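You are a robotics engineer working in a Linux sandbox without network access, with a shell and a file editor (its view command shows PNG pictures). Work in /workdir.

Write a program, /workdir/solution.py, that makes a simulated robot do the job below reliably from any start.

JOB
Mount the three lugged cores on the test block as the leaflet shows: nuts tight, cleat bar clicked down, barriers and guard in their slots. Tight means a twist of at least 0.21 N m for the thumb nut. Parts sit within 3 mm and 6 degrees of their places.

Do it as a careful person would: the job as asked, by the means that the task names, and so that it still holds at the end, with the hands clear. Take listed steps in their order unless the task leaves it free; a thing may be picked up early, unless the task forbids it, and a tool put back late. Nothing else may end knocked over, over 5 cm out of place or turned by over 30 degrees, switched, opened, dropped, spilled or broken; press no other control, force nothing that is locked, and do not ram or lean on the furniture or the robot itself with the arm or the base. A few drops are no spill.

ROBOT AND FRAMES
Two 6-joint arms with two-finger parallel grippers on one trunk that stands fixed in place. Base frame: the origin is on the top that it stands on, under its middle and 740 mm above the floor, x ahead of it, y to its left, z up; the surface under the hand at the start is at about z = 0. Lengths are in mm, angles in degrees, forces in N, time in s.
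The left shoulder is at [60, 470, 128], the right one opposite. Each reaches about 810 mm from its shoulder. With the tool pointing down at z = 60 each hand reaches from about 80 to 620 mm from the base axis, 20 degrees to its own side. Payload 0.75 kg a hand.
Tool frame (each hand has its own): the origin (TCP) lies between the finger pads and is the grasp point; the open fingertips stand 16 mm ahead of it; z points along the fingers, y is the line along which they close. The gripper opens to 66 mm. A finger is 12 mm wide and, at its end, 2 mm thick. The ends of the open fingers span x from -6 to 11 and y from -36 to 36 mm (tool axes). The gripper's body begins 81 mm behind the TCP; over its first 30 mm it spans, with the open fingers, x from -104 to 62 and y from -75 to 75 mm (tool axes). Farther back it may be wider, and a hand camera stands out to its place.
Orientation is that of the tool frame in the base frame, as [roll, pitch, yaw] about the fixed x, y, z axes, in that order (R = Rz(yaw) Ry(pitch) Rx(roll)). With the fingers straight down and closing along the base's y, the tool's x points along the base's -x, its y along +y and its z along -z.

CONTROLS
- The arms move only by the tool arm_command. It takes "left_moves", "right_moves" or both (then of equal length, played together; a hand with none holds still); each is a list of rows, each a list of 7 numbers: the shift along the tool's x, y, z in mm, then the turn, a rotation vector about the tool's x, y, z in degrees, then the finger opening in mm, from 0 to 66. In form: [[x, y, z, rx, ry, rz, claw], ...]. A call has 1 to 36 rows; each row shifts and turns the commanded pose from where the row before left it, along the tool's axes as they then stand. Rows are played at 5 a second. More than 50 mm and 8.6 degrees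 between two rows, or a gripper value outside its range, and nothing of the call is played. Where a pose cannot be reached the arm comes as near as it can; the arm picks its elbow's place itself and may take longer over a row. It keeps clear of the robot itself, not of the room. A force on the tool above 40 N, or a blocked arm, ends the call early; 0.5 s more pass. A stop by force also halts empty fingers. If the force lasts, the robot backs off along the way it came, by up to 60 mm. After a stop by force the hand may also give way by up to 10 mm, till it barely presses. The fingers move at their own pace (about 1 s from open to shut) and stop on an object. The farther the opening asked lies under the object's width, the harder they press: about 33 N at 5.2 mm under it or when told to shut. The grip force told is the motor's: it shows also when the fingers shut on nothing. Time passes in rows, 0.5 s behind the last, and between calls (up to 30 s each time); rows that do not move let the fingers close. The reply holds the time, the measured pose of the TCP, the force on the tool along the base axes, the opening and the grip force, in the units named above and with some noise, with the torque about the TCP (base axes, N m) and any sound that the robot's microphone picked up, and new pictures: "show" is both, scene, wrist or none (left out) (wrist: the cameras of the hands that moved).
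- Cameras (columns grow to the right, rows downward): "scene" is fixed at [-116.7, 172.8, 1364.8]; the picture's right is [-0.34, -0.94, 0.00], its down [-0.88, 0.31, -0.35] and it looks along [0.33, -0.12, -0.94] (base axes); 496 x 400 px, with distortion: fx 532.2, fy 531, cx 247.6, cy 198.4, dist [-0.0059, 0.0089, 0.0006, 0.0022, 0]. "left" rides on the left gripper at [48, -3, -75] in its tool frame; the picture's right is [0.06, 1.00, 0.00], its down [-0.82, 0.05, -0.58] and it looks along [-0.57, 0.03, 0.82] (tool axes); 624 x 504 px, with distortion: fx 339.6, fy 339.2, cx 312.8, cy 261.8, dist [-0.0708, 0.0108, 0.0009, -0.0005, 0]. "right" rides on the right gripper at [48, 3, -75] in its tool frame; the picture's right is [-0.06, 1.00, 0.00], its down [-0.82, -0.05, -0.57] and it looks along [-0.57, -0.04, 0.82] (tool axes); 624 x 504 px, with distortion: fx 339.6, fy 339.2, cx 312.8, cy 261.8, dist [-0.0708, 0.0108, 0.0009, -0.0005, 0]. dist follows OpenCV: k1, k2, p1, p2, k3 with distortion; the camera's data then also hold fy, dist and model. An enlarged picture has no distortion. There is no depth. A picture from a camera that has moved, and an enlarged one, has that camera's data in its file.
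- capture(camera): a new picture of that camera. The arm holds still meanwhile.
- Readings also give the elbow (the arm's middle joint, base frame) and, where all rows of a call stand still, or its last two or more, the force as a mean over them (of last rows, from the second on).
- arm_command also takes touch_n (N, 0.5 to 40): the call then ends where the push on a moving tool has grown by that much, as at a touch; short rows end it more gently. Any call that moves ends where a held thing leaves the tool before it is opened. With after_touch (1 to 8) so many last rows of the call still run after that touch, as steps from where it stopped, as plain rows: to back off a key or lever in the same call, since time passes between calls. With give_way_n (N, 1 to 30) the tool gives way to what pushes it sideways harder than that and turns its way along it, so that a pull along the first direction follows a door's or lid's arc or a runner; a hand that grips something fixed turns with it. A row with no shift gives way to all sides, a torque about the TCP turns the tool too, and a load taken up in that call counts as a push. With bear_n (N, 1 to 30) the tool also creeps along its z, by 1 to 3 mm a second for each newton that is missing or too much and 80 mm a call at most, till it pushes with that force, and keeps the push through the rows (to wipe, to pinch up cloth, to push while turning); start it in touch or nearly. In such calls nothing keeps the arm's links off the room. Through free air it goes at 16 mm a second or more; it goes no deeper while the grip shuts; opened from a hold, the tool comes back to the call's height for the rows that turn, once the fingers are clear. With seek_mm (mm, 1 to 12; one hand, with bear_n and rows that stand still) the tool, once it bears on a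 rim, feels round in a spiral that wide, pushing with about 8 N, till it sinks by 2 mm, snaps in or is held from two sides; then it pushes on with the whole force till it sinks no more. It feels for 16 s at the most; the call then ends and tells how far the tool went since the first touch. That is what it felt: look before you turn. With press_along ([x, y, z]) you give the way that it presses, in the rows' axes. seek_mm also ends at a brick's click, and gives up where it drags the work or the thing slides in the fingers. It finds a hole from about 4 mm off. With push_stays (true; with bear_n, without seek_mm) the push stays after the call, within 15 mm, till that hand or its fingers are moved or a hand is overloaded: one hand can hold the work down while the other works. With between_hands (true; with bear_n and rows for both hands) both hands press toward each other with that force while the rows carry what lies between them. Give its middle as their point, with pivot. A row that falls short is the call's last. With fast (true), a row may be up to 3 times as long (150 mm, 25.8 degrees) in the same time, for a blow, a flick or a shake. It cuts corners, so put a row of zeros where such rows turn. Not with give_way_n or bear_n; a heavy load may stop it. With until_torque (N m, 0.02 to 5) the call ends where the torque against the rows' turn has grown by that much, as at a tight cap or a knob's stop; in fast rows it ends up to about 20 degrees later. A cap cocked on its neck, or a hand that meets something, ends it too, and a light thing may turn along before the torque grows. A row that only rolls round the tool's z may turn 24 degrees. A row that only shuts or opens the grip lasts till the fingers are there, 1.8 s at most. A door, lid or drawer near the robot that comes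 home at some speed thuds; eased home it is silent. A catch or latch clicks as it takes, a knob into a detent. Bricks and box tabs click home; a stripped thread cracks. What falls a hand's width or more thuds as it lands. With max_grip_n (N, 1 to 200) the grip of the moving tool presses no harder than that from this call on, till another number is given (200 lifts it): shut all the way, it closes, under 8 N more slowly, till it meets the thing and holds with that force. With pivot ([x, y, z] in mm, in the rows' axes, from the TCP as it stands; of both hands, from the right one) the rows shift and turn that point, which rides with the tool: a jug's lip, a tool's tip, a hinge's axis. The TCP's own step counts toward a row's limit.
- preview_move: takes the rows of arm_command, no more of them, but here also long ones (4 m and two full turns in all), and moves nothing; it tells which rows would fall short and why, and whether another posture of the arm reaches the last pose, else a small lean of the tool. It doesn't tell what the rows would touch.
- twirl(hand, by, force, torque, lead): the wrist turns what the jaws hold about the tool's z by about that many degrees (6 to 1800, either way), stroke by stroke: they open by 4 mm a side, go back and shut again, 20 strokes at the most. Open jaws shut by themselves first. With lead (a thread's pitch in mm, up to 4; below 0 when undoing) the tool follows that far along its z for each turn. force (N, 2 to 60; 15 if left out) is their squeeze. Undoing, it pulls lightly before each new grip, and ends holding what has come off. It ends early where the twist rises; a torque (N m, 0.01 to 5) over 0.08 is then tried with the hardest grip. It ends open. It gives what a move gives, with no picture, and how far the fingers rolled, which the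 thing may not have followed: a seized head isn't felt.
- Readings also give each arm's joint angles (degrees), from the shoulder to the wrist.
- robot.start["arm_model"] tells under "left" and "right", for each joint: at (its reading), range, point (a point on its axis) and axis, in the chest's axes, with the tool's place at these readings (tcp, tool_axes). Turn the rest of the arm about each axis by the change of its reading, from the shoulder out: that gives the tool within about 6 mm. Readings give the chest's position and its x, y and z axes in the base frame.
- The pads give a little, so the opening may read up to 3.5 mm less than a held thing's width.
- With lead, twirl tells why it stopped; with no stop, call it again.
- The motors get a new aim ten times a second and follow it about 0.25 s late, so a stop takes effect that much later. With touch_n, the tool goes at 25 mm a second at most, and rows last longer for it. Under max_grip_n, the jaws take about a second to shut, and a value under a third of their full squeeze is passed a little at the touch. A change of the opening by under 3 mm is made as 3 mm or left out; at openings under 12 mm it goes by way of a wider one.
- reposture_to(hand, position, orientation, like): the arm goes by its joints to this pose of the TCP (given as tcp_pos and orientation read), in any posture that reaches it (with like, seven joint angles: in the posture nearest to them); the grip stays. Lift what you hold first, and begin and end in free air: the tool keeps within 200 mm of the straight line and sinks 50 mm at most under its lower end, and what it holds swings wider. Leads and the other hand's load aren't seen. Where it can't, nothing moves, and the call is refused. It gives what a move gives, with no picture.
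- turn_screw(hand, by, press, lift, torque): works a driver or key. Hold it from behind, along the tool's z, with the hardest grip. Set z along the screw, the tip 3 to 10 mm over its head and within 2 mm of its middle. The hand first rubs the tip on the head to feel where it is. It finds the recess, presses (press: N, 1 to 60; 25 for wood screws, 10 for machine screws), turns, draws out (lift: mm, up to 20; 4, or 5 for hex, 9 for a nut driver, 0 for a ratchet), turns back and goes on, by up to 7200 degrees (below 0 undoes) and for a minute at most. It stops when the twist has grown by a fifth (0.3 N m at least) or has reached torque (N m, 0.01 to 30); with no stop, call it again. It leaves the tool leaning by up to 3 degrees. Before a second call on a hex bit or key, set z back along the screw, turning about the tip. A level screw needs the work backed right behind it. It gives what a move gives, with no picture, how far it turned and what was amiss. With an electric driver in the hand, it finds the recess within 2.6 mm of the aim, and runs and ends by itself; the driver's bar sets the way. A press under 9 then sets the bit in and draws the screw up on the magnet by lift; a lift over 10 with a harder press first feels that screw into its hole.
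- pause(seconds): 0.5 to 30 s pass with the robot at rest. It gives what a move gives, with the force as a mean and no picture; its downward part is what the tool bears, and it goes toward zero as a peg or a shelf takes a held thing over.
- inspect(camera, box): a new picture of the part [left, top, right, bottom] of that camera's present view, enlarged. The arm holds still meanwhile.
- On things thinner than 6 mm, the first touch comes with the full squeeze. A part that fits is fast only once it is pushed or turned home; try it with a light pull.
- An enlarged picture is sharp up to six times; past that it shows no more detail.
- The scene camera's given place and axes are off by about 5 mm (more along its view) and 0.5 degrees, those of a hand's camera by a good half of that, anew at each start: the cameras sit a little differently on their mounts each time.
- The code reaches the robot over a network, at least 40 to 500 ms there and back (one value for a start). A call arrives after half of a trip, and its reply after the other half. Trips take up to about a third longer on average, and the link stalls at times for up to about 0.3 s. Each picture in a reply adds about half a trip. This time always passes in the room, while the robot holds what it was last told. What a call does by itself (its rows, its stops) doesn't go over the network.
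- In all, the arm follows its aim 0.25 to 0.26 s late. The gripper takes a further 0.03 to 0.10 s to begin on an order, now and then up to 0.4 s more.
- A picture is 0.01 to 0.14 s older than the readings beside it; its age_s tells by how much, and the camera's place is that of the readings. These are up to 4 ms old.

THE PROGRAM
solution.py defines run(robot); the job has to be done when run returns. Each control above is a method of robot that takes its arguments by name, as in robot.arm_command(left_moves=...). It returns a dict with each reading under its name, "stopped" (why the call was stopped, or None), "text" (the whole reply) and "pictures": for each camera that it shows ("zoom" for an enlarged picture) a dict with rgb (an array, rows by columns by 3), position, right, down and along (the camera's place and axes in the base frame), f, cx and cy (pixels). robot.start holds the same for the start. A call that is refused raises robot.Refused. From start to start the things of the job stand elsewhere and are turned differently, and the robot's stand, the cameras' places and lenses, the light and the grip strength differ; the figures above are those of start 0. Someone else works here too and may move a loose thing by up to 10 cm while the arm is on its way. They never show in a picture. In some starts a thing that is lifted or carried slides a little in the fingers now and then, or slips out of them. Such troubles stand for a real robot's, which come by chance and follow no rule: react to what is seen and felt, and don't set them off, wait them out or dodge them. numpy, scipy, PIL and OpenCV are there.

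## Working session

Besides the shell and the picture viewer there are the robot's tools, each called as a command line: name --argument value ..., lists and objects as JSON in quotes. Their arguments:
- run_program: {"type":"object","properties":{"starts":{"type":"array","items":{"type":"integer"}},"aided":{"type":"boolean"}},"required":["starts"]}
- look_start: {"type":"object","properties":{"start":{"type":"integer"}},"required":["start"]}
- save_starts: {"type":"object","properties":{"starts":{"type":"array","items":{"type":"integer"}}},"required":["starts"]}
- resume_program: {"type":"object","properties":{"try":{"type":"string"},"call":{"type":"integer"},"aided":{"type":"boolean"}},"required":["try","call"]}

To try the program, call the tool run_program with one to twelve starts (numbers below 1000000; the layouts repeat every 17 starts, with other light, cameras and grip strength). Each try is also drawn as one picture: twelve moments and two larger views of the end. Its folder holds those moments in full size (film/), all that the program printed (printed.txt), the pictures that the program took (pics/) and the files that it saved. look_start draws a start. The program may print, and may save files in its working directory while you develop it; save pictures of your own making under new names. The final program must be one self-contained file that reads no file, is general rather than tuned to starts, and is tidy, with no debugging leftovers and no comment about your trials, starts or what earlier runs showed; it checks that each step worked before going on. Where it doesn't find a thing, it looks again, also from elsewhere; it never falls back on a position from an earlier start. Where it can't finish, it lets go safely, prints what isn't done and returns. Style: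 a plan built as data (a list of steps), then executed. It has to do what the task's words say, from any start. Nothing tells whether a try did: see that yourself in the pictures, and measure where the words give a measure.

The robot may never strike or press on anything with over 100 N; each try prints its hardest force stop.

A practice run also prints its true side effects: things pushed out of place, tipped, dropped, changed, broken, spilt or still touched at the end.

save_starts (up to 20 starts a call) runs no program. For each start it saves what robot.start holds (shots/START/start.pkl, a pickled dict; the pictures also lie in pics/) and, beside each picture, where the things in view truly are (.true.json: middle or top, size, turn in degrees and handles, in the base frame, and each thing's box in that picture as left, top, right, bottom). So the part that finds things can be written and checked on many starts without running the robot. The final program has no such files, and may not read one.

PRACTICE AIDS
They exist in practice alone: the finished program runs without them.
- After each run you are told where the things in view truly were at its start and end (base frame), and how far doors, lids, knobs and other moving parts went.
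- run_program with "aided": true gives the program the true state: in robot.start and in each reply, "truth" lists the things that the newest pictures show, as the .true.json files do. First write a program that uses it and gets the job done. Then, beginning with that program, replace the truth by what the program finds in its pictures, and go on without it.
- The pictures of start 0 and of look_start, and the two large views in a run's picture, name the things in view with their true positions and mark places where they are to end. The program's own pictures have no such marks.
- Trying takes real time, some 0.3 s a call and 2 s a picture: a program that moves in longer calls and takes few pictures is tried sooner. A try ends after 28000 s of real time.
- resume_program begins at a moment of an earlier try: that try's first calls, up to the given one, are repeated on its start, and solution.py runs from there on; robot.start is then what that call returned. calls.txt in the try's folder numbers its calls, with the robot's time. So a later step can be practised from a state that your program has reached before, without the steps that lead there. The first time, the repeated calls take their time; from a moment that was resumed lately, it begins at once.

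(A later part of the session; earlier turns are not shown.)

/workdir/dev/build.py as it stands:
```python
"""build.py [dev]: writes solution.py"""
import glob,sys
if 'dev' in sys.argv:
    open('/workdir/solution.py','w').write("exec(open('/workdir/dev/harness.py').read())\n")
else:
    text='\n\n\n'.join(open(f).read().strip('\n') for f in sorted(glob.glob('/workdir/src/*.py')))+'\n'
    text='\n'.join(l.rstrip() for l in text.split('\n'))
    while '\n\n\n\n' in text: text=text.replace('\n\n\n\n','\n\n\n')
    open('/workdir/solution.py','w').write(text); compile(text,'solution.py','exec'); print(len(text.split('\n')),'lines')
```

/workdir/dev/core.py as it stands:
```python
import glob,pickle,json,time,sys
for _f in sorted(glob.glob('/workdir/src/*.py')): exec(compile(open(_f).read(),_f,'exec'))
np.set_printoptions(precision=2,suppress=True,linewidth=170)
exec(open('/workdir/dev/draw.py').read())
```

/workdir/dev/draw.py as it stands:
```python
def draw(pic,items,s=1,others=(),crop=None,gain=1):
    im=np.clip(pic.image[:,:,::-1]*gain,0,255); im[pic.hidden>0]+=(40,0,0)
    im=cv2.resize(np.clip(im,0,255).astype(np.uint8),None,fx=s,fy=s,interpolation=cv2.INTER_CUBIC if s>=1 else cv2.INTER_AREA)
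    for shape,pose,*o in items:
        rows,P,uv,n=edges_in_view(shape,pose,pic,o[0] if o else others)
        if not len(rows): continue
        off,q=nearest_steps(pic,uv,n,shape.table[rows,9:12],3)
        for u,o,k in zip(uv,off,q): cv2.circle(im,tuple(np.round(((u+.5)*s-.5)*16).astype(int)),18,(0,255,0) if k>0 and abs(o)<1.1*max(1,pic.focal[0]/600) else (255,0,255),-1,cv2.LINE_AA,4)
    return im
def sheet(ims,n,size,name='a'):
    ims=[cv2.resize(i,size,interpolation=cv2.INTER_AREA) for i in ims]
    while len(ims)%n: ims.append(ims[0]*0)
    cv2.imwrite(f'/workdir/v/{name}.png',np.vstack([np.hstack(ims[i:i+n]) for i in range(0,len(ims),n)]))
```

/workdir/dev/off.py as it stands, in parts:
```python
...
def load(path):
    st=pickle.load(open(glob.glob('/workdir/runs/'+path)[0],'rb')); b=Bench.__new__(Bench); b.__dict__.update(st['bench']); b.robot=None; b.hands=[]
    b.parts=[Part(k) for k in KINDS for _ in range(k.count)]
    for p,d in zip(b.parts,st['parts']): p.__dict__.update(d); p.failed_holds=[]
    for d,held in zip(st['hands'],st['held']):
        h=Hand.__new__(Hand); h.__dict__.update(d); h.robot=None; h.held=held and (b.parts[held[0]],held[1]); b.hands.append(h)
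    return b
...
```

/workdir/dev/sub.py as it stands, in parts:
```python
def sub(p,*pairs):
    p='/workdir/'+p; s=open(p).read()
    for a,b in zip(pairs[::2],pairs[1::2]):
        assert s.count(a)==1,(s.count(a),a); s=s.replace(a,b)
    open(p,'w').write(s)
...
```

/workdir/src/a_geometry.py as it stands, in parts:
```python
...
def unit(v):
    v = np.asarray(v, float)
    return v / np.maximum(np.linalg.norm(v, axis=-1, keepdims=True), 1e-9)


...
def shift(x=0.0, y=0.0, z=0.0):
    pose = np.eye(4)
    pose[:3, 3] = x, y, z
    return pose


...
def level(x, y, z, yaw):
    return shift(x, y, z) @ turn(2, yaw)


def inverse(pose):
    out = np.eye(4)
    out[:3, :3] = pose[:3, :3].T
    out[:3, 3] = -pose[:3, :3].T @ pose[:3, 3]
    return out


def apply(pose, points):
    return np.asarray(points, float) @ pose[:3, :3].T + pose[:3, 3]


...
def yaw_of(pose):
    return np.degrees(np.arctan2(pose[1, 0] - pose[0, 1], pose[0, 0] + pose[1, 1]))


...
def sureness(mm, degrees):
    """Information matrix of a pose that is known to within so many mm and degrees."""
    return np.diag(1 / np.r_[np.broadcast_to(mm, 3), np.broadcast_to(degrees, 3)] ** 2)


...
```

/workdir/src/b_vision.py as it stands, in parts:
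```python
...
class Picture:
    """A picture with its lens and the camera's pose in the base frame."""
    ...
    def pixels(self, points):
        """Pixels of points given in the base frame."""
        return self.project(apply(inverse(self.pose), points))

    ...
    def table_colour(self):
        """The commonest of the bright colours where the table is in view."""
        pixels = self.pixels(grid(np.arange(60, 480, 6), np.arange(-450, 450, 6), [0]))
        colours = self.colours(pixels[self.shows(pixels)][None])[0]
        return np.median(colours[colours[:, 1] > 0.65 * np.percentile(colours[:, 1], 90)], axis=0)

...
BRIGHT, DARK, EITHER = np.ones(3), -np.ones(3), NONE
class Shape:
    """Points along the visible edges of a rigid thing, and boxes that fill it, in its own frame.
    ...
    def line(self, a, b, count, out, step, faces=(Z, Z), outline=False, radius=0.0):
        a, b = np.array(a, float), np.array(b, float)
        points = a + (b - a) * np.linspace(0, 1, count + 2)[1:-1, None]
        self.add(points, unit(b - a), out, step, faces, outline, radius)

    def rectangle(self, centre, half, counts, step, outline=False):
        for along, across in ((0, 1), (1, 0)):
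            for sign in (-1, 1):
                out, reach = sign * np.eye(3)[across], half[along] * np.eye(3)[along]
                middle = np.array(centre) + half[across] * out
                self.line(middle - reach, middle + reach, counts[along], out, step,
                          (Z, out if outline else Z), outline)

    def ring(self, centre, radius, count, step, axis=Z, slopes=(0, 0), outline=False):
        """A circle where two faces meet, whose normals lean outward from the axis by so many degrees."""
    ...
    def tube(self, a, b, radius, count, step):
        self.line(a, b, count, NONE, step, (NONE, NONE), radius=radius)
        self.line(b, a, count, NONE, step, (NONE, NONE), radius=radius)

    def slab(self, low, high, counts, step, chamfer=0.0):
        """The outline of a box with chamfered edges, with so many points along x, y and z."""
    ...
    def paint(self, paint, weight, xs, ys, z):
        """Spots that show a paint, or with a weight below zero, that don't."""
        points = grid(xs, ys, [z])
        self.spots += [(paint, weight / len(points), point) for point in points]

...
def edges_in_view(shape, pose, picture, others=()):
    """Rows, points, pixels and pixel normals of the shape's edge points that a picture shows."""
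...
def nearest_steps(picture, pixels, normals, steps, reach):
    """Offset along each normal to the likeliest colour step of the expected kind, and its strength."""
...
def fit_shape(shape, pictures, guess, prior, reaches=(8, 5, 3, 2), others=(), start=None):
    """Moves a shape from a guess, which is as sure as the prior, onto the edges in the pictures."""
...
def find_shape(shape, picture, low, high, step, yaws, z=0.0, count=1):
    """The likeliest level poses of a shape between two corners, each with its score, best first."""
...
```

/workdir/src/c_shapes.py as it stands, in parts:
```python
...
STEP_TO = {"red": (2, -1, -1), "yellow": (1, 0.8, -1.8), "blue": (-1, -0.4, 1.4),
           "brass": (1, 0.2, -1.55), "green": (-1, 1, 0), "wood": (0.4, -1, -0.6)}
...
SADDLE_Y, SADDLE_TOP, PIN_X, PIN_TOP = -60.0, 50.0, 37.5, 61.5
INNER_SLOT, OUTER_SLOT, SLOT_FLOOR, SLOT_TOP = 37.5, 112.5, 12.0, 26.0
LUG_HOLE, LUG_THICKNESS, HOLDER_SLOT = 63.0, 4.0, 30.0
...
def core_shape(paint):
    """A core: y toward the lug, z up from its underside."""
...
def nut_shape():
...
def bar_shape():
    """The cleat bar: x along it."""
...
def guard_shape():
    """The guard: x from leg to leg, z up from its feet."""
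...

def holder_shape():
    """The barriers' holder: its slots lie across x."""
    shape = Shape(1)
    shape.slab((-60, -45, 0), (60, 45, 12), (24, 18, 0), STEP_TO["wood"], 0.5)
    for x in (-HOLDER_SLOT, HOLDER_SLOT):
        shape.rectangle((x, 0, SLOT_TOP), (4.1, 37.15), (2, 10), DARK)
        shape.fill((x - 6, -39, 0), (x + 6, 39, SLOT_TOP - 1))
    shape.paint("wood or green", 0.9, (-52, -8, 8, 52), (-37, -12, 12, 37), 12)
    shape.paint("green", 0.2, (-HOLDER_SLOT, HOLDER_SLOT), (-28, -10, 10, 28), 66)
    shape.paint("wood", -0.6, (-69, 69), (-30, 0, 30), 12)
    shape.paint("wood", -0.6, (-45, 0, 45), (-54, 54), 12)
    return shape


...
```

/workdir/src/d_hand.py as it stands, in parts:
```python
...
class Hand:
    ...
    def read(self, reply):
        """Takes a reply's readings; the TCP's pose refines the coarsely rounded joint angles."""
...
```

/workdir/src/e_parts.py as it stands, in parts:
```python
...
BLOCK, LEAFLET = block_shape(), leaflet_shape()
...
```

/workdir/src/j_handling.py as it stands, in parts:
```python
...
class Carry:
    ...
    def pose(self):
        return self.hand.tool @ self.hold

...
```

View /workdir/start0/pics/000_scene.png

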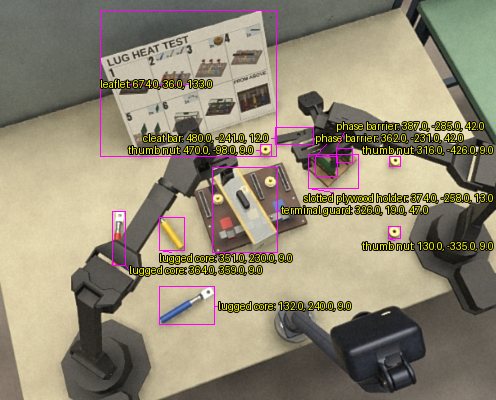

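run_program --starts '[12,13]'

```text
start 12: the program ran to its end; ended at 1875 s after 634 calls; force stops 0; side effects: none; picture: runs/037_start12/film.png
truly, at the start (base frame, mm): lugged core middle [131.0, 214.0, 9.0], turned -77.0 degrees; lugged core middle [257.0, 433.0, 9.0], turned 37.0 degrees; lugged core middle [368.0, 437.0, 9.0], turned 5.0 degrees; phase barrier middle [215.0, -203.0, 42.0], turned -61.0 degrees; phase barrier middle [244.0, -255.0, 42.0], turned -61.0 degrees; terminal guard middle [481.0, 299.0, 47.0], turned -75.0 degrees; thumb nut middle [398.0, -324.0, 9.0], turned 111.0 degrees; thumb nut middle [413.0, -131.0, 9.0], turned -28.0 degrees; thumb nut middle [276.0, -395.0, 9.0], turned 149.0 degrees; cleat bar middle [462.0, -271.0, 12.0], turned -79.0 degrees; slotted plywood holder middle [230.0, -229.0, 13.0], turned -61.0 degrees; leaflet middle [671.0, 152.0, 133.0], turned -86.0 degrees
truly, at the end (base frame, mm): lugged core middle [307.0, 50.0, 41.0], turned -90.0 degrees; lugged core middle [307.0, -25.0, 41.0], turned -90.0 degrees; lugged core middle [308.0, 125.0, 41.0], turned -90.0 degrees; phase barrier middle [370.0, 88.0, 42.0], turned 90.0 degrees; phase barrier middle [369.0, 12.0, 42.0], turned 90.0 degrees; terminal guard middle [371.0, 50.0, 59.0], turned -90.0 degrees; thumb nut middle [370.0, 50.0, 45.0], turned -91.0 degrees; thumb nut middle [370.0, 125.0, 45.0], turned 9.0 degrees; thumb nut middle [370.0, -25.0, 45.0], turned 129.0 degrees; cleat bar middle [265.0, 50.0, 63.0], turned -90.0 degrees; slotted plywood holder middle [230.0, -229.0, 13.0], turned -61.0 degrees

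start 13: the program ran to its end; ended at 1933 s after 829 calls; force stops 0; side effects: none; picture: runs/037_start13/film.png
truly, at the start (base frame, mm): lugged core middle [389.0, 177.0, 9.0], turned -105.0 degrees; lugged core middle [488.0, 36.0, 9.0], turned -13.0 degrees; lugged core middle [253.0, 458.0, 9.0], turned 62.0 degrees; phase barrier middle [378.0, -210.0, 42.0], turned -95.0 degrees; phase barrier middle [373.0, -269.0, 42.0], turned -95.0 degrees; terminal guard middle [477.0, 410.0, 47.0], turned -47.0 degrees; thumb nut middle [268.0, 177.0, 9.0], turned -64.0 degrees; thumb nut middle [261.0, -269.0, 9.0], turned -146.0 degrees; thumb nut middle [200.0, -399.0, 9.0], turned 43.0 degrees; cleat bar middle [536.0, -330.0, 12.0], turned -40.0 degrees; slotted plywood holder middle [375.0, -239.0, 13.0], turned -95.0 degrees; leaflet middle [675.0, 12.0, 133.0], turned -88.0 degrees
truly, at the end (base frame, mm): lugged core middle [307.0, 0.0, 41.0], turned -91.0 degrees; lugged core middle [306.0, -75.0, 41.0], turned -90.0 degrees; lugged core middle [307.0, 74.0, 41.0], turned -90.0 degrees; phase barrier middle [378.0, -210.0, 42.0], turned -95.0 degrees; phase barrier middle [373.0, -269.0, 42.0], turned -95.0 degrees; terminal guard middle [477.0, 410.0, 47.0], turned -47.0 degrees; thumb nut middle [343.0, 96.0, 30.0], turned 22.0 degrees; thumb nut middle [370.0, 75.0, 45.0], turned -87.0 degrees; thumb nut middle [370.0, 0.0, 45.0], turned -117.0 degrees; cleat bar middle [536.0, -330.0, 12.0], turned -40.0 degrees; slotted plywood holder middle [375.0, -239.0, 13.0], turned -95.0 degrees
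Stopped: the thumb nut wasn't found. Not done: thumb nut tight on the blue core; cleat bar clicked down; barrier between red and yellow; barrier between yellow and blue; guard in its slots.
```

View /workdir/runs/037_start13/film.png

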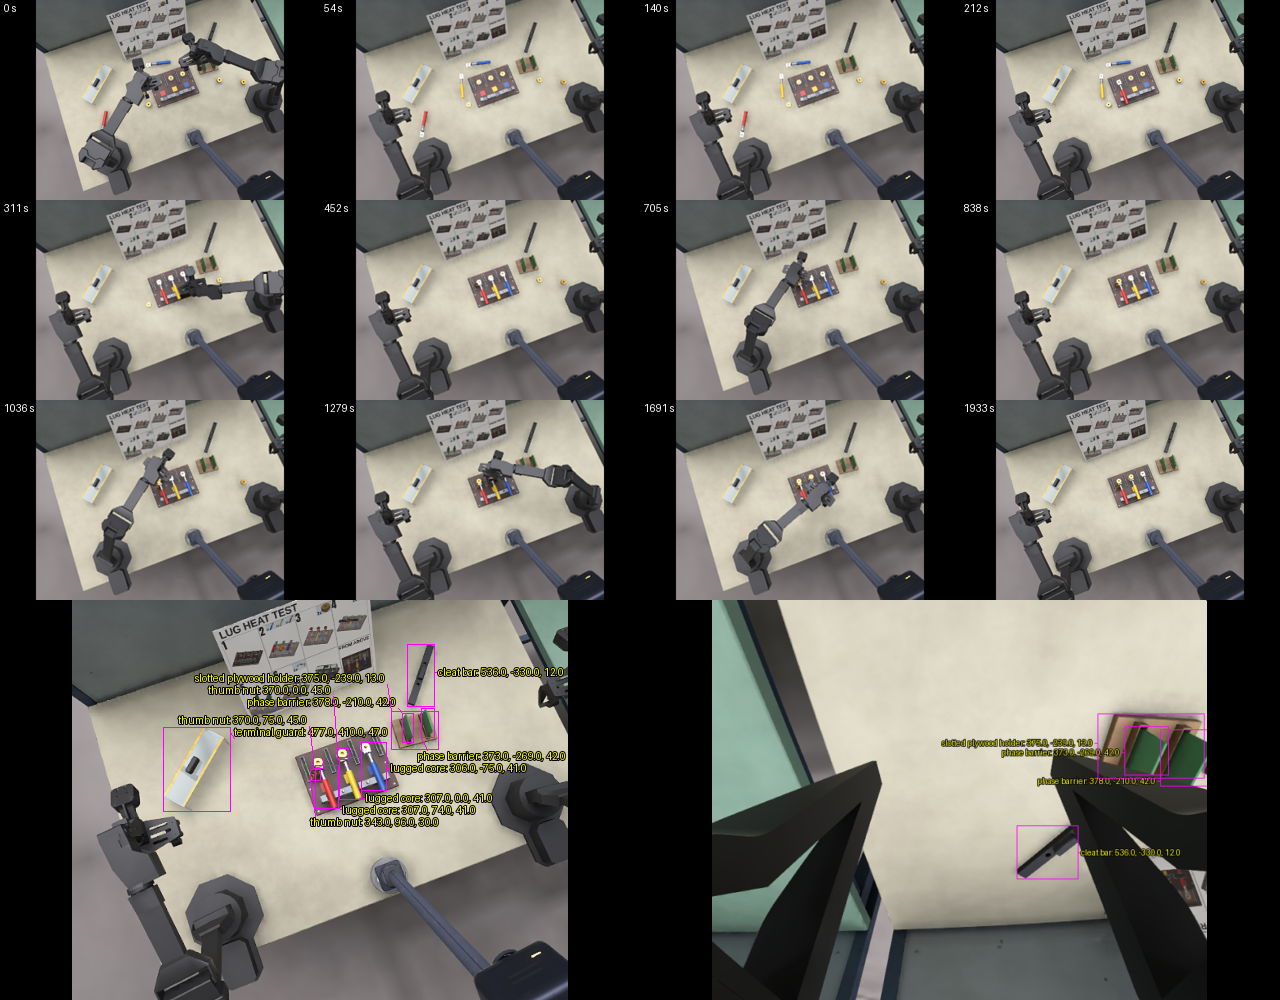

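```bash
cd /workdir; python3 dev/build.py dev; ls runs/037_start13 runs/037_start13/film; ls runs/037_start13/pics | wc -l; grep -n -i -E "thud|left the tool|slip|leaves" runs/037_start13/calls.txt | head; head -c 600 runs/037_start13/calls.txt
```

```text
runs/037_start13:
calls.txt
film
film.png
pics
printed.txt
solution.py

runs/037_start13/film:
00_0s.png
01_54s.png
02_140s.png
03_212s.png
04_311s.png
05_452s.png
06_705s.png
07_838s.png
08_1036s.png
09_1279s.png
10_1691s.png
11_1933s.png
550
1 4.5 s arm_command
2 9.1 s arm_command
3 9.2 s capture
4 14.9 s arm_command
5 14.9 s capture
6 18.9 s arm_command
7 19.0 s capture
8 25.9 s arm_command
9 26.0 s capture
10 33.7 s arm_command
11 33.8 s capture
12 42.0 s arm_command
13 44.0 s arm_command
14 44.1 s capture
15 47.7 s arm_command
16 47.8 s capture
17 54.4 s arm_command
18 59.5 s arm_command
19 59.6 s capture
20 64.2 s arm_command
21 64.3 s capture
22 71.3 s arm_command
23 71.4 s capture
24 79.5 s arm_command
25 79.6 s capture
26 87.8 s arm_command
27 89.8 s arm_command
28 89.9 s capture
29 93.6 s arm_command
30 93.7 s capture
31 1
```

```bash
cd /workdir; for d in runs/036_start* runs/034_start{0,9,11,3}; do echo $d; grep -A12 "PICK barrier" $d/log.txt | grep -E "PICK|part \(|lowered|hold" | cut -c1-150 | head -12; done | head -120
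```

```text
runs/036_start20
[670 1624] PICK barrier left grasp (0.0 5.9 46.9 112.2 -112.2 26.9) cost 0.6 2.3 open 26 12 (62.7 257.3 12.1 | -92.5 t0.5) -> (124.4 -39.6 12.0 | -89.
[672 1629]  part (0.7 -0.9 0.1 0.0 0.0 -0.6) 38 50
[674 1630]  part (0.1 -0.4 -0.1 -0.0 -0.5 0.1) 53 56
[678 1638]  lowered 0.5 True F [-0.7, -2.0, 4.8]
[682 1643]  hold (1.0 -0.2 1.3 -0.3 0.5 -0.1) 36 36 w 2.8
[684 1649]  hold (1.0 -0.2 1.3 -0.3 0.5 -0.1) 36 37 w 2.8
[686 1651]  hold (1.0 -0.2 1.3 -0.3 0.5 -0.1) 37 37 w 2.8
[688 1652]  hold (1.0 -0.2 1.3 -0.3 0.5 -0.1) 36 36 w 2.8
[702 1675] PICK barrier left grasp (0.0 6.4 46.1 107.9 -107.9 33.0) cost 0.9 2.2 open 26 12 (66.1 316.6 12.3 | -93.2 t0.1) -> (124.1 35.4 12.0 | -89.8
[704 1680]  part (0.3 -0.4 0.1 0.1 0.0 -0.0) 45 50
[706 1681]  part (-0.1 -0.2 0.0 0.1 0.0 -0.1) 44 50
[710 1688]  lowered 0.1 True F [1.4, 0.2, 4.9]
runs/036_start23
runs/036_start27
runs/036_start33
[532 1622] PICK barrier right grasp (0.0 3.0 49.0 -127.3 127.3 0.0) cost 0.0 1.3 open 26 12 (301.0 -306.3 11.8 | -98.3 t0.9) -> (369.8 -61.4 12.0 | -8
[534 1627]  part (1.0 -0.3 -0.1 -0.3 -1.1 -0.1) 54 55
[536 1629]  part (0.4 0.5 -0.5 0.1 -0.8 0.0) 53 55
[540 1639]  lowered -0.2 True F [2.2, -0.3, 4.2]
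[544 1646]  hold (-0.9 -0.2 -0.6 0.3 -0.3 -0.1) 31 47 w 3.0
[546 1651]  hold (-0.9 -0.2 -0.6 0.3 -0.3 -0.1) 29 47 w 3.0
[548 1654]  hold (-0.9 -0.2 -0.6 0.3 -0.3 -0.1) 30 47 w 3.0
[550 1656]  hold (-0.9 -0.2 -0.6 0.3 -0.3 -0.1) 26 47 w 3.0
[646 1857] PICK barrier right grasp (0.0 2.0 49.3 -123.1 123.1 8.6) cost 0.2 1.4 open 26 12 (300.6 -306.8 11.7 | -98.8 t1.0) -> (369.8 -61.4 12.0 | -8
[648 1862]  part (-0.8 0.4 0.4 0.1 -1.0 0.2) 49 55
[650 1865]  part (0.1 0.6 -0.4 -0.0 -0.2 -0.0) 47 55
[655 1876]  lowered -0.5 True F [0.8, 0.0, 3.4]
runs/034_start0
[581 1528] PICK barrier right grasp (0.0 5.2 47.6 116.4 -116.4 20.5) cost 0.4 2.5 open 26 12 (367.6 -228.5 13.0 | -65.6 t0.7) -> (376.4 39.1 12.0 | 90
[583 1533]  part (0.9 0.6 0.0 -0.0 -0.3 -0.2) 55 56
[585 1535]  part (0.2 0.3 0.3 -0.0 -0.1 0.1) 56 57
[589 1543]  lowered 0.4 True F [1.7, 0.1, 2.2]
[593 1549]  hold (-0.5 -0.3 0.1 1.3 0.5 0.6) 43 54 w 2.9
[595 1557]  hold (-0.6 -0.0 0.3 1.8 0.1 0.6) 24 38 w 2.9
[597 1559]  hold (-0.6 -0.0 0.3 1.8 0.1 0.6) 25 38 w 2.9
[599 1561]  hold (-0.6 -0.0 0.3 1.8 0.1 0.6) 23 37 w 2.9
[665 1677] PICK barrier right grasp (0.0 3.0 49.0 -127.3 127.3 0.0) cost 0.0 1.5 open 26 12 (392.5 -282.7 12.6 | -65.8 t0.8) -> (376.7 -35.9 12.0 | -8
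[667 1681]  part (1.4 -0.1 0.1 -0.3 -0.7 -0.0) 53 55
[669 1683]  part (0.4 0.3 -0.0 -0.3 -0.2 0.1) 52 55
[675 1695]  lowered -0.4 True F [2.3, 0.1, 4.0]
runs/034_start9
[519 1518] PICK barrier right grasp (0.0 5.2 47.6 116.4 -116.4 20.5) cost 0.5 2.4 open 26 12 (363.2 -179.5 11.1 | -91.7 t0.6) -> (364.0 40.3 12.0 | 90
[521 1524]  part (-0.2 -0.6 1.2 0.1 0.0 0.2) 33 50
[523 1526]  part (-0.4 0.6 0.8 -0.0 0.0 -0.2) 39 50
[529 1539]  lowered -3.8 True F [1.9, 0.7, 4.1]
[533 1546]  hold (-0.8 0.0 -4.6 -0.0 0.2 0.2) 34 37 w 2.8
[536 1555]  hold (-0.8 0.0 -4.6 -0.0 0.2 0.2) 31 38 w 2.8
[538 1558]  hold (-0.8 0.0 -4.6 -0.0 0.2 0.2) 33 38 w 2.8
[540 1560]  hold (-0.8 0.0 -4.6 -0.0 0.2 0.2) 33 38 w 2.8
[571 1621] PICK barrier right grasp (0.0 3.0 49.0 -127.3 127.3 0.0) cost 0.0 1.4 open 26 12 (361.9 -238.2 11.9 | -91.6 t0.5) -> (364.7 -34.7 12.0 | -8
[573 1626]  part (1.8 -2.3 1.2 0.1 -0.3 -0.2) 47 73
[575 1628]  part (-0.7 -0.2 0.5 -0.1 -0.2 0.0) 46 73
[579 1637]  lowered -1.5 True F [1.9, 0.2, 3.8]
runs/034_start11
[642 1637] PICK barrier right grasp (0.0 2.0 49.3 -123.1 123.1 8.6) cost 0.2 1.7 open 26 12 (379.7 -120.1 11.7 | -85.3 t0.8) -> (378.6 -13.0 12.0 | -8
[644 1643]  part (0.9 -0.2 -0.0 -0.0 -0.5 0.4) 44 55
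[646 1644]  part (-0.0 -0.9 1.0 0.0 -0.0 -0.2) 58 73
[652 1656]  lowered -2.2 True F [1.4, 1.1, 3.5]
[656 1662]  hold (-0.3 -0.3 -2.5 0.1 0.0 0.1) 32 50 w 2.7
[658 1665]  hold (-0.3 -0.3 -2.5 0.1 0.0 0.1) 24 49 slid 38 65 w 2.7
[660 1669]  hold (-0.3 -0.3 -2.5 0.1 0.0 0.1) 27 49 w 2.7
[662 1671]  hold (-0.3 -0.3 -2.5 0.1 0.0 0.1) 28 50 w 2.7
[673 1690] PICK barrier left grasp (0.0 4.6 48.1 119.8 -119.8 14.7) cost 2.0 1.5 open 12 12 (376.7 -12.8 12.6 | 90.4 t0.4) -> (377.5 137.0 12.0 | -89.
[677 1704]  part (0.8 -3.0 -0.1 -0.1 -0.3 0.1) 49 58
[679 1706]  part (-0.5 0.2 -0.6 -0.0 -0.2 -0.1) 54 56
[684 1715]  lowered -0.8 True F [0.7, -1.7, 4.8]
runs/034_start3
```

```bash
cd /workdir; cat dev/rg.sh; W=170 N=60 dev/rg.sh 034_9 519 570
```

```text
#!/bin/bash
d=$(ls -d /workdir/runs/${1/_/*_start} | tail -1)
awk -F'[][ ]' -v a=$2 -v b=$3 '$2>=a && $2<=b' $d/log.txt | grep -v "[0-9]  stops so far\|STATE" | sed "s/, 'press_along': \[[^]]*\]//; s/the commanded pose is now the measured one.*//" | cut -c1-${W:-170} | head -${N:-60}
[519 1518] PICK barrier right grasp (0.0 5.2 47.6 116.4 -116.4 20.5) cost 0.5 2.4 open 26 12 (363.2 -179.5 11.1 | -91.7 t0.6) -> (364.0 40.3 12.0 | 90.6 t0.0) 
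[521 1524]  part (-0.2 -0.6 1.2 0.1 0.0 0.2) 33 50
[523 1526]  part (-0.4 0.6 0.8 -0.0 0.0 -0.2) 39 50
[528 1536]  settled 4 el 80 (0.2 -0.3 0.1) (0.1 0.7 0.3)
[529 1539]  lowered -3.8 True F [1.9, 0.7, 4.1]
[533 1546]  hold (-0.8 0.0 -4.6 -0.0 0.2 0.2) 34 37 w 2.8
[536 1555]  hold (-0.8 0.0 -4.6 -0.0 0.2 0.2) 31 38 w 2.8
[536 1555]    block (0.2 0.1 0.2 -0.0 -0.1 0.0) 153 166 part off (1.2 0.5 54.7 -0.2 -0.1 -0.0)
[538 1558]  hold (-0.8 0.0 -4.6 -0.0 0.2 0.2) 33 38 w 2.8
[538 1558]    block (-0.0 0.3 1.4 0.0 -0.1 -0.0) 129 137 part off (-2.6 0.1 25.0 0.1 0.0 0.2)
[540 1560]  hold (-0.8 0.0 -4.6 -0.0 0.2 0.2) 33 38 w 2.8
[540 1560]    block (0.6 0.2 -0.5 -0.0 -0.1 -0.0) 113 117 part off (0.4 -2.6 27.4 -0.3 -0.2 -0.4)
[545 1570]  settled 5 el 46 (-0.2 0.4 1.1) (-0.2 -0.5 -0.1)
[548 1575]  lowered 3.3 True F [3.4, 7.8, 13.1]
[549 1575]  hold (-0.8 -0.2 -4.5 -0.3 0.7 0.2) 34 37 w 2.9
[549 1575]    block (0.7 0.5 0.1 0.0 0.0 -0.0) 113 118 part off (1.3 -0.6 2.1 -0.6 0.2 -0.0)
[549 1575]  GO_IN False (1.3 -0.6 2.1 -0.6 0.2 -0.0) F [3.4, 7.8, 13.1]
[552 1579]  hold (-1.4 -0.0 -4.5 -0.1 1.2 0.3) 35 38 w 2.8
[552 1579]    block (0.4 0.2 -0.2 -0.0 -0.2 -0.0) 119 127 part off (0.6 0.3 30.4 -0.4 -0.4 0.2)
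[555 1590]  ASIDE bias (-0.5 0.1 -0.7 1.2 0.1 0.0) barrier 29 33 block (-1.2 -0.8 -1.5 0.0 0.0 -0.0) 195 228 pic 554
[557 1592]  hold (-1.4 -0.0 -4.5 -0.1 1.2 0.3) 34 38 w 2.8
[557 1592]    block (0.4 0.3 0.2 -0.0 -0.2 -0.1) 123 130 part off (-1.0 -0.7 22.5 0.1 -0.2 -0.0)
[560 1598]  settled 3 el 47 (0.2 0.5 -0.1) (-0.1 0.2 -0.1)
[563 1603]  lowered 1.5 True F [5.1, 9.9, 9.9]
[564 1603]  hold (-1.4 -0.0 -4.5 -0.1 1.2 0.3) 34 38 w 2.8
[564 1603]    block (0.5 0.3 -0.0 0.0 -0.0 -0.0) 111 116 part off (0.6 -0.4 1.2 -0.6 0.1 -0.0)
[564 1603]  GO_IN True (0.6 -0.4 1.2 -0.6 0.1 -0.0) F [5.1, 9.9, 9.9]
[568 1611]  CHECK barrier (-0.1 0.8 1.2 1.1 -0.3 -0.1) 40 50
[568 1611] STEP barrier between yellow and blue
```

```bash
cd /workdir/dev; python3 show.py 036_27 197 199 036_23 417 439 034_0 720 722 raw=1 n=3 z=0.8 && ls ../runs/037_start13/pics | tail -120 | tr '\n' ' ' | head -c 2500
```

```text
760_left.json 760_left.png 762_left.json 762_left.png 764_left.json 764_left.png 766_left.json 766_left.png 768_left.json 768_left.png 770_left.json 770_left.png 773_left.json 773_left.png 775_left.json 775_left.png 777_left.json 777_left.png 779_left.json 779_left.png 781_left.json 781_left.png 784_right.json 784_right.png 786_right.json 786_right.png 788_right.json 788_right.png 790_right.json 790_right.png 793_left.json 793_left.png 796_right.json 796_right.png 798_right.json 798_right.png 800_right.json 800_right.png 802_right.json 802_right.png 804_right.json 804_right.png 806_right.json 806_right.png 809_left.json 809_left.png 811_left.json 811_left.png 813_scene.json 813_scene.png 815_right.json 815_right.png 817_right.json 817_right.png 819_right.json 819_right.png 822_left.json 822_left.png 824_left.json 824_left.png 826_left.json 826_left.png 828_left.json 828_left.png 830_left.json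 830_left.png 832_left.json 832_left.png 834_left.json 834_left.png 837_right.json 837_right.png 840_left.json 840_left.png 842_left.json 842_left.png 844_left.json 844_left.png 846_left.json 846_left.png 848_left.json 848_left.png 850_left.json 850_left.png 852_left.json 852_left.png 854_left.json 854_left.png 856_left.json 856_left.png 858_left.json 858_left.png 861_left.json 861_left.png 864_right.json 864_right.png 866_right.json 866_right.png 868_right.json 868_right.png 870_right.json 870_right.png 872_right.json 872_right.png 874_right.json 874_right.png 876_right.json 876_right.png 878_right.json 878_right.png 880_right.json 880_right.png 883_left.json 883_left.png 885_left.json 885_left.png 887_left.json 887_left.png 889_left.json 889_left.png 
```

View /workdir/v/a.png

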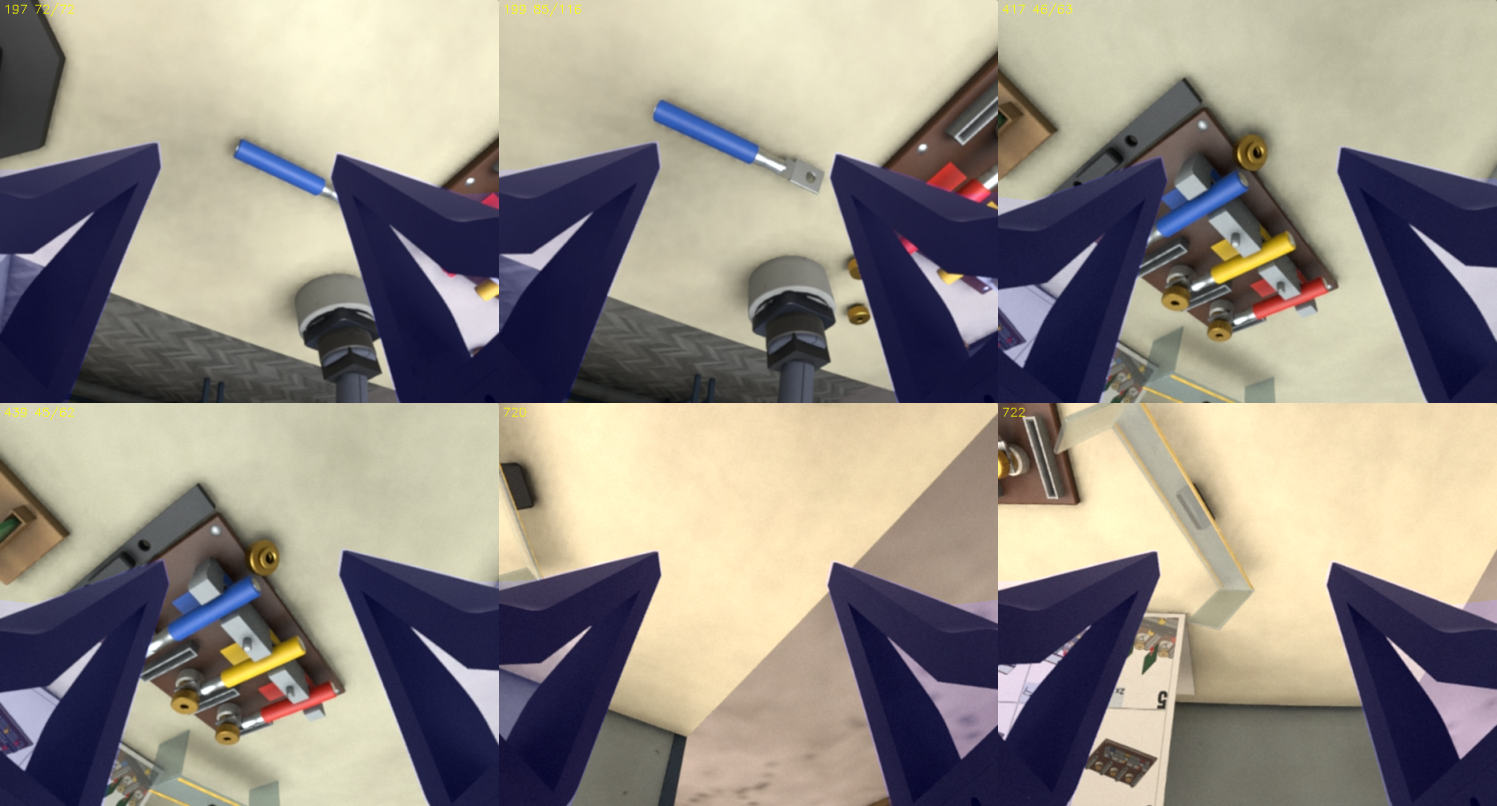

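```bash
cd /workdir/dev; cat > t13.py <<'EOF'
from core import *
import os
d='/workdir/runs/037_start13/pics/'; ims=[]
for f in sorted(glob.glob(d+'*.json'),key=lambda s:int(os.path.basename(s).split('_')[0])):
    n=int(os.path.basename(f).split('_')[0])
    if n<690 or 'scene' in f: continue
    j=json.load(open(f)); im=cv2.imread(f[:-4]+'png')
    if 'f' not in j: print(j.keys()); break
    p=Picture({**j,'rgb':im}); u=p.pixels(np.array([343,96,30.])); dist=np.linalg.norm(p.pose[:3,3]-(343,96,30))
    if 60<u[0]<560 and 60<u[1]<440 and dist<300 and apply(inverse(p.pose),[343,96,30.])[2]>50:
        x,y=u.astype(int); c=cv2.resize(im[y-60:y+60,x-60:x+60],(240,240),interpolation=cv2.INTER_CUBIC); cv2.putText(c,str(n),(4,16),0,.5,(0,255,255),1); ims.append(c)
ims=ims[:18]; ims+= [ims[0]*0]*(-len(ims)%6)
cv2.imwrite('/workdir/v/a.png',np.vstack([np.hstack(ims[i:i+6]) for i in range(0,len(ims),6)])); print(len(ims))
EOF
python3 t13.py
```

```text
18
```

View /workdir/v/a.png

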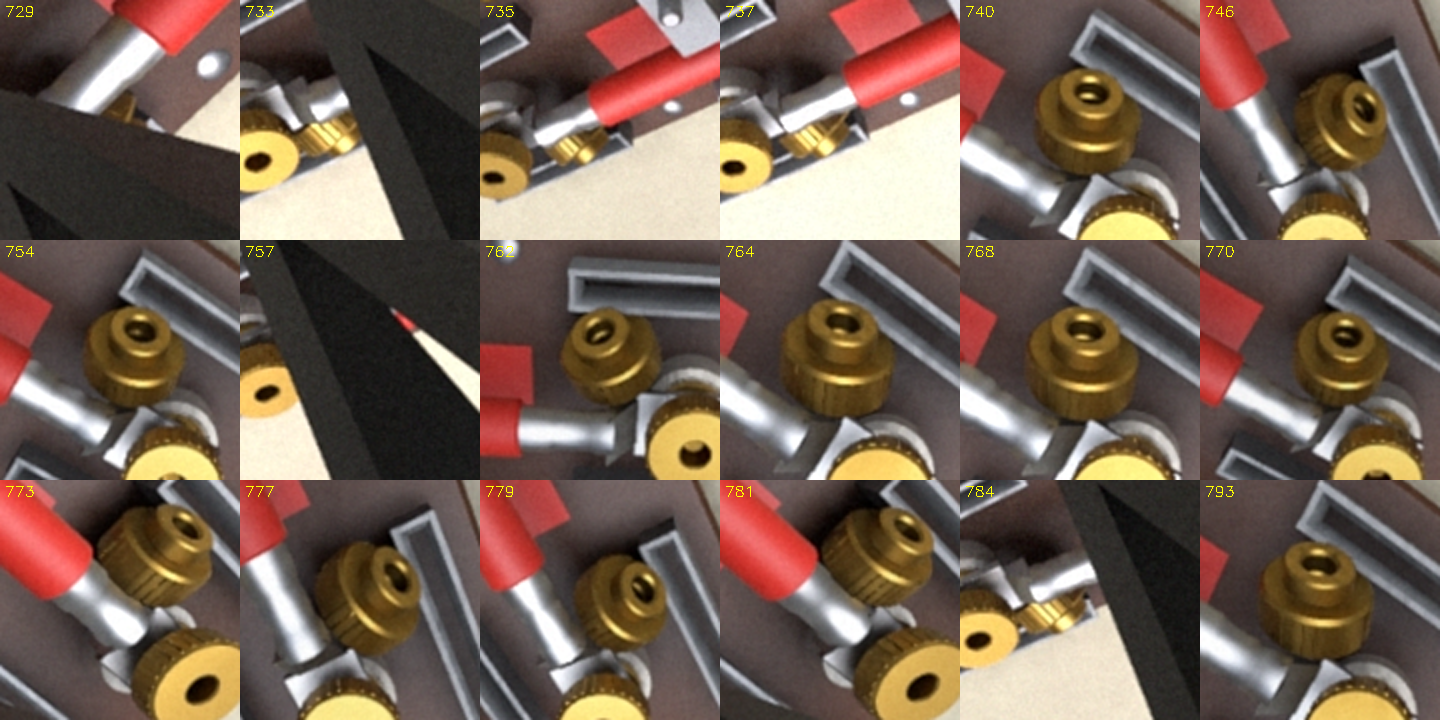

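```bash
cd /workdir; cp -r src /workdir/dev/src_037; cat dev/draw.py dev/sub.py
```

```text
def draw(pic,items,s=1,others=(),crop=None,gain=1):
    im=np.clip(pic.image[:,:,::-1]*gain,0,255); im[pic.hidden>0]+=(40,0,0)
    im=cv2.resize(np.clip(im,0,255).astype(np.uint8),None,fx=s,fy=s,interpolation=cv2.INTER_CUBIC if s>=1 else cv2.INTER_AREA)
    for shape,pose,*o in items:
        rows,P,uv,n=edges_in_view(shape,pose,pic,o[0] if o else others)
        if not len(rows): continue
        off,q=nearest_steps(pic,uv,n,shape.table[rows,9:12],3)
        for u,o,k in zip(uv,off,q): cv2.circle(im,tuple(np.round(((u+.5)*s-.5)*16).astype(int)),18,(0,255,0) if k>0 and abs(o)<1.1*max(1,pic.focal[0]/600) else (255,0,255),-1,cv2.LINE_AA,4)
    return im
def sheet(ims,n,size,name='a'):
    ims=[cv2.resize(i,size,interpolation=cv2.INTER_AREA) for i in ims]
    while len(ims)%n: ims.append(ims[0]*0)
    cv2.imwrite(f'/workdir/v/{name}.png',np.vstack([np.hstack(ims[i:i+n]) for i in range(0,len(ims),n)]))
def sub(p,*pairs):
    p='/workdir/'+p; s=open(p).read()
    for a,b in zip(pairs[::2],pairs[1::2]):
        assert s.count(a)==1,(s.count(a),a); s=s.replace(a,b)
    open(p,'w').write(s)
def cut(p,a,b,new):
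    p='/workdir/'+p; s=open(p).read(); assert s.count(a)==1,(s.count(a),a); i=s.index(a); j=s.index(b,i+1) if b else len(s)
    open(p,'w').write(s[:i]+new+s[j:])
```

```bash
cd /workdir; python3 - <<'EOF'
exec(open('/workdir/dev/sub.py').read())
sub('src/b_vision.py',
'''    def rectangle(self, centre, half, counts, step, outline=False):''','''    def rectangle(self, centre, half, counts, step, face=Z):''',
'''                self.line(middle - reach, middle + reach, counts[along], out, step,
                          (Z, out if outline else Z), outline)''','''                self.line(middle - reach, middle + reach, counts[along], out, step, (face, face))''')
sub('src/c_shapes.py','''def holder_shape():''','''def fallen_core_shape(paint):
    shape = core_shape(paint)
    shape.rectangle((0, 60.2, 0.3), (10.6, 14.3), (6, 8), EITHER, -Z)
    shape.ring((0, LUG_HOLE, 0.3), 5.0, 16, DARK, -Z)
    return shape


def fallen_nut_shape():
    shape, step = nut_shape(), STEP_TO["brass"]
    shape.ring((0, 0, 0.3), 7.8, 30, EITHER, -Z, (0, 90), outline=True)
    shape.tube((0, 0, 0), (0, 0, 6), 8, 2, EITHER)
    shape.ring((0, 0, 0.2), 4.4, 16, DARK, -Z)
    shape.boxes = np.array([[(-x, -y, low), (x, y, high)] for x, y, low, high in
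                            ((10, 10, 6.6, 17), (13.2, 5.4, 6.6, 17), (5.4, 13.2, 6.6, 17), (5.4, 5.4, 0.6, 7))])
    return shape


def fallen_bar_shape():
    shape = bar_shape()
    shape.slab((-22, -8, 11), (22, 8, 24), (10, 3, 3), DARK, 2)
    for side in (-1, 1):
        shape.ring((side * PIN_X, 0, 0.5), 5.5, 16, EITHER, -Z)
    return shape


def fallen_barrier_shape():
    shape = Shape(0.5)
    shape.slab((-1.9, -34.8, 0.2), (1.9, 34.8, 59.8), (0, 16, 14), STEP_TO["green"], 0.4)
    for z in (5, 30, 55):
        shape.paint("green", 1 / 3, (0,), (-29, 0, 29), z)
    return shape


def fallen_guard_shape():
    shape = guard_shape()
    shape.slab((-114.5, -35, 66), (114.5, 35, 70), (24, 0, 0), EITHER, 0.3)
    for side in (-1, 1):
        shape.slab((side * OUTER_SLOT - 2, -35, 0), (side * OUTER_SLOT + 2, 35, 66), (0, 10, 10), EITHER, 0.3)
    return shape


def holder_shape():''')
EOF
cat > dev/t14.py <<'EOF'
from show import *
import os
def pics13(ns):
    d='/workdir/runs/037_start13/pics/'; out=[]; B=level(325,0,0,-90.3)
    for n in ns:
        f=glob.glob(d+f'{n}_*.json')[0]; p=Picture({**json.load(open(f)),'rgb':cv2.imread(f[:-4]+'png')[:,:,::-1]}); p.table=p.table_colour()
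        mid,yaws=B[:2,3],yaw_of(B)+np.arange(-12,13,3)
        starts=B,find_shape(BLOCK,p,mid-60,mid+60,4,yaws)[0][1]
        f=max([fit_shape(BLOCK,[p],s,sureness(20,5),r) for s in starts for r in ((20,14,10,7,5,3,2),(10,7,5,3,2))],key=lambda f:f.met)
        p.pose=B@inverse(f.pose)@p.pose; print(n,f.met,f.seen); out.append(p)
    return out
if __name__=='__main__':
    ps=pics13([740,746,762,764,773,777]); pickle.dump(ps,open('/tmp/p13.pkl','wb'))
    S=fallen_nut_shape(); rng=np.random.default_rng(0); fits=[]; t=time.time()
    for R in Rotation.random(100,random_state=1).as_matrix():
        T=shift(343,96,30); T[:3,:3]=R; T=T@shift(z=-9)
        fits.append(fit_shape(S,ps,T,sureness(10,30),(12,8,5,3,2)))
    print(time.time()-t); fits.sort(key=lambda f:-f.met*f.share)
    for f in fits[:12]: print(f.met,f.seen,apply(f.pose,(0,0,9)),f.pose[:3,2])
    ims=[]
    for p in ps:
        u=(p.pixels(apply(fits[0].pose,(0,0,9)))*4).astype(int); im=draw(p,[(S,fits[0].pose)],4); ims.append(im[u[1]-180:u[1]+180,u[0]-180:u[0]+180])
    sheet(ims,3,(360,360))
EOF
cd dev; python3 t14.py
```

```text
740 374 624
746 371 611
762 429 631
764 387 601
773 388 603
777 364 566
5.045565128326416
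380 505 [343.72  96.11  30.29] [ 0.3  -0.81 -0.5 ]
374 505 [343.75  96.01  30.11] [ 0.3  -0.82 -0.49]
369 505 [343.75  95.94  29.99] [ 0.3  -0.82 -0.49]
365 497 [343.8   95.8   29.89] [ 0.3  -0.83 -0.47]
366 504 [343.75  95.96  30.09] [ 0.3  -0.82 -0.49]
308 518 [343.54  93.72  30.69] [ 0.44 -0.05 -0.9 ]
280 445 [345.37  91.67  27.22] [-0.31  0.81  0.5 ]
301 515 [343.17  93.68  30.79] [ 0.53 -0.06 -0.85]
298 514 [342.47  94.44  31.25] [ 0.67 -0.25 -0.7 ]
297 516 [343.26  93.64  30.71] [ 0.52 -0.05 -0.85]
290 520 [344.31  93.69  30.19] [ 0.13 -0.1  -0.99]
254 400 [346.06  92.95  26.43] [-0.55  0.21  0.81]
```

View /workdir/v/a.png

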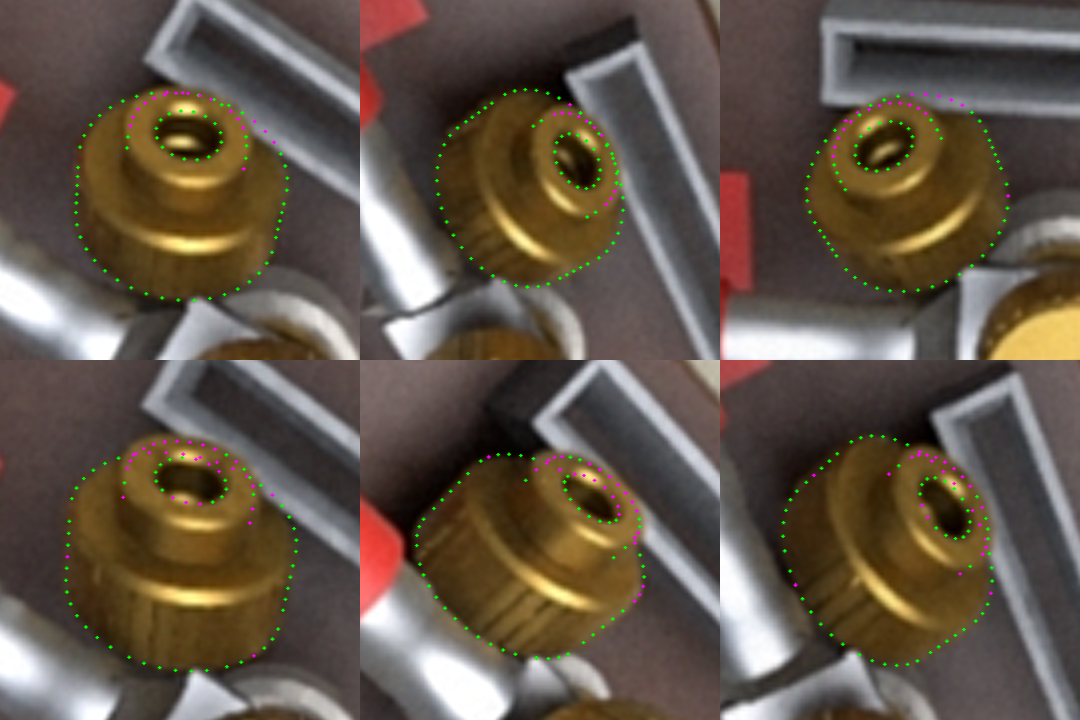

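```bash
cd /workdir/dev; cat > t15.py <<'EOF'
from show import *
ps=pickle.load(open('/tmp/p13.pkl','rb'))
def mk(cr=8.5,cz=0.3,hr=4.4,hz=.2,uz=6.4,uc=0.):
    shape, step = Shape(3), STEP_TO["brass"]
    shape.ring((0, 0, 18), 13.2, 40, step, Z, (0, 45), outline=True)
    shape.ring((0, 0, 16.8), 14.4, 40, step, Z, (45, 90), outline=True)
    shape.ring((0, 0, uz), 14.4-uc, 40, step, -Z, (0, 45), outline=True)
    shape.ring((0, 0, uz+uc), 14.4, 40, step, -Z, (45, 90), outline=True)
    shape.tube((0, 0, 7), (0, 0, 16.8), 14.4, 5, step)
    shape.ring((0, 0, 17.8), 4.9, 16, DARK)
    shape.ring((0, 0, cz), cr, 30, EITHER, -Z, (0, 90), outline=True)
    shape.tube((0, 0, 0.5), (0, 0, 6), cr+.3, 2, EITHER)
    shape.ring((0, 0, hz), hr, 16, DARK, -Z)
    shape.boxes = np.array([[(-x*r, -y*r, low), (x*r, y*r, high)] for x, y in ((.7,.7),(.92,.38),(.38,.92)) for r,low,high in ((14.2,7,17),(8.4,.8,7))])
    return shape
T=shift(343.7,96.1,30.3); z=unit([.3,-.81,-.5]); x=unit(np.cross(Y,z)); T[:3,:3]=np.c_[x,np.cross(z,x),z]; T=T@shift(z=-9)
def sc(**k):
    S=mk(**k); f=fit_shape(S,ps,T,sureness(10,30),(5,3,2,2)); e=[]
    for p in ps:
        rows,P,uv,n=edges_in_view(S,f.pose,p); off,q=nearest_steps(p,uv,n,S.table[rows,9:12],3); e+=list(np.where(q>0,np.exp(-off**2/1.5),0))
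    return np.mean(e),f
k=dict(cr=8.5,cz=.3,hr=4.4,hz=.2,uz=6.4,uc=.5); best=sc(**k)[0]
for it in range(4):
    for a in k:
        for d in (-.6,-.3,.3,.6):
            kk={**k,a:k[a]+d}; s,f=sc(**kk)
            if s>best: best,k=s,kk
    print(round(best,3),{a:round(b,1) for a,b in k.items()},f.met,f.seen)
EOF
python3 t15.py
```

```text
0.791 {'cr': 8.8, 'cz': 0.0, 'hr': 4.4, 'hz': 0.5, 'uz': 6.4, 'uc': 0.5} 429 485
0.8 {'cr': 8.5, 'cz': -0.3, 'hr': 4.4, 'hz': 0.5, 'uz': 6.1, 'uc': 0.5} 434 489
0.8 {'cr': 8.5, 'cz': -0.3, 'hr': 4.4, 'hz': 0.5, 'uz': 6.1, 'uc': 0.5} 434 489
0.8 {'cr': 8.5, 'cz': -0.3, 'hr': 4.4, 'hz': 0.5, 'uz': 6.1, 'uc': 0.5} 434 489
```

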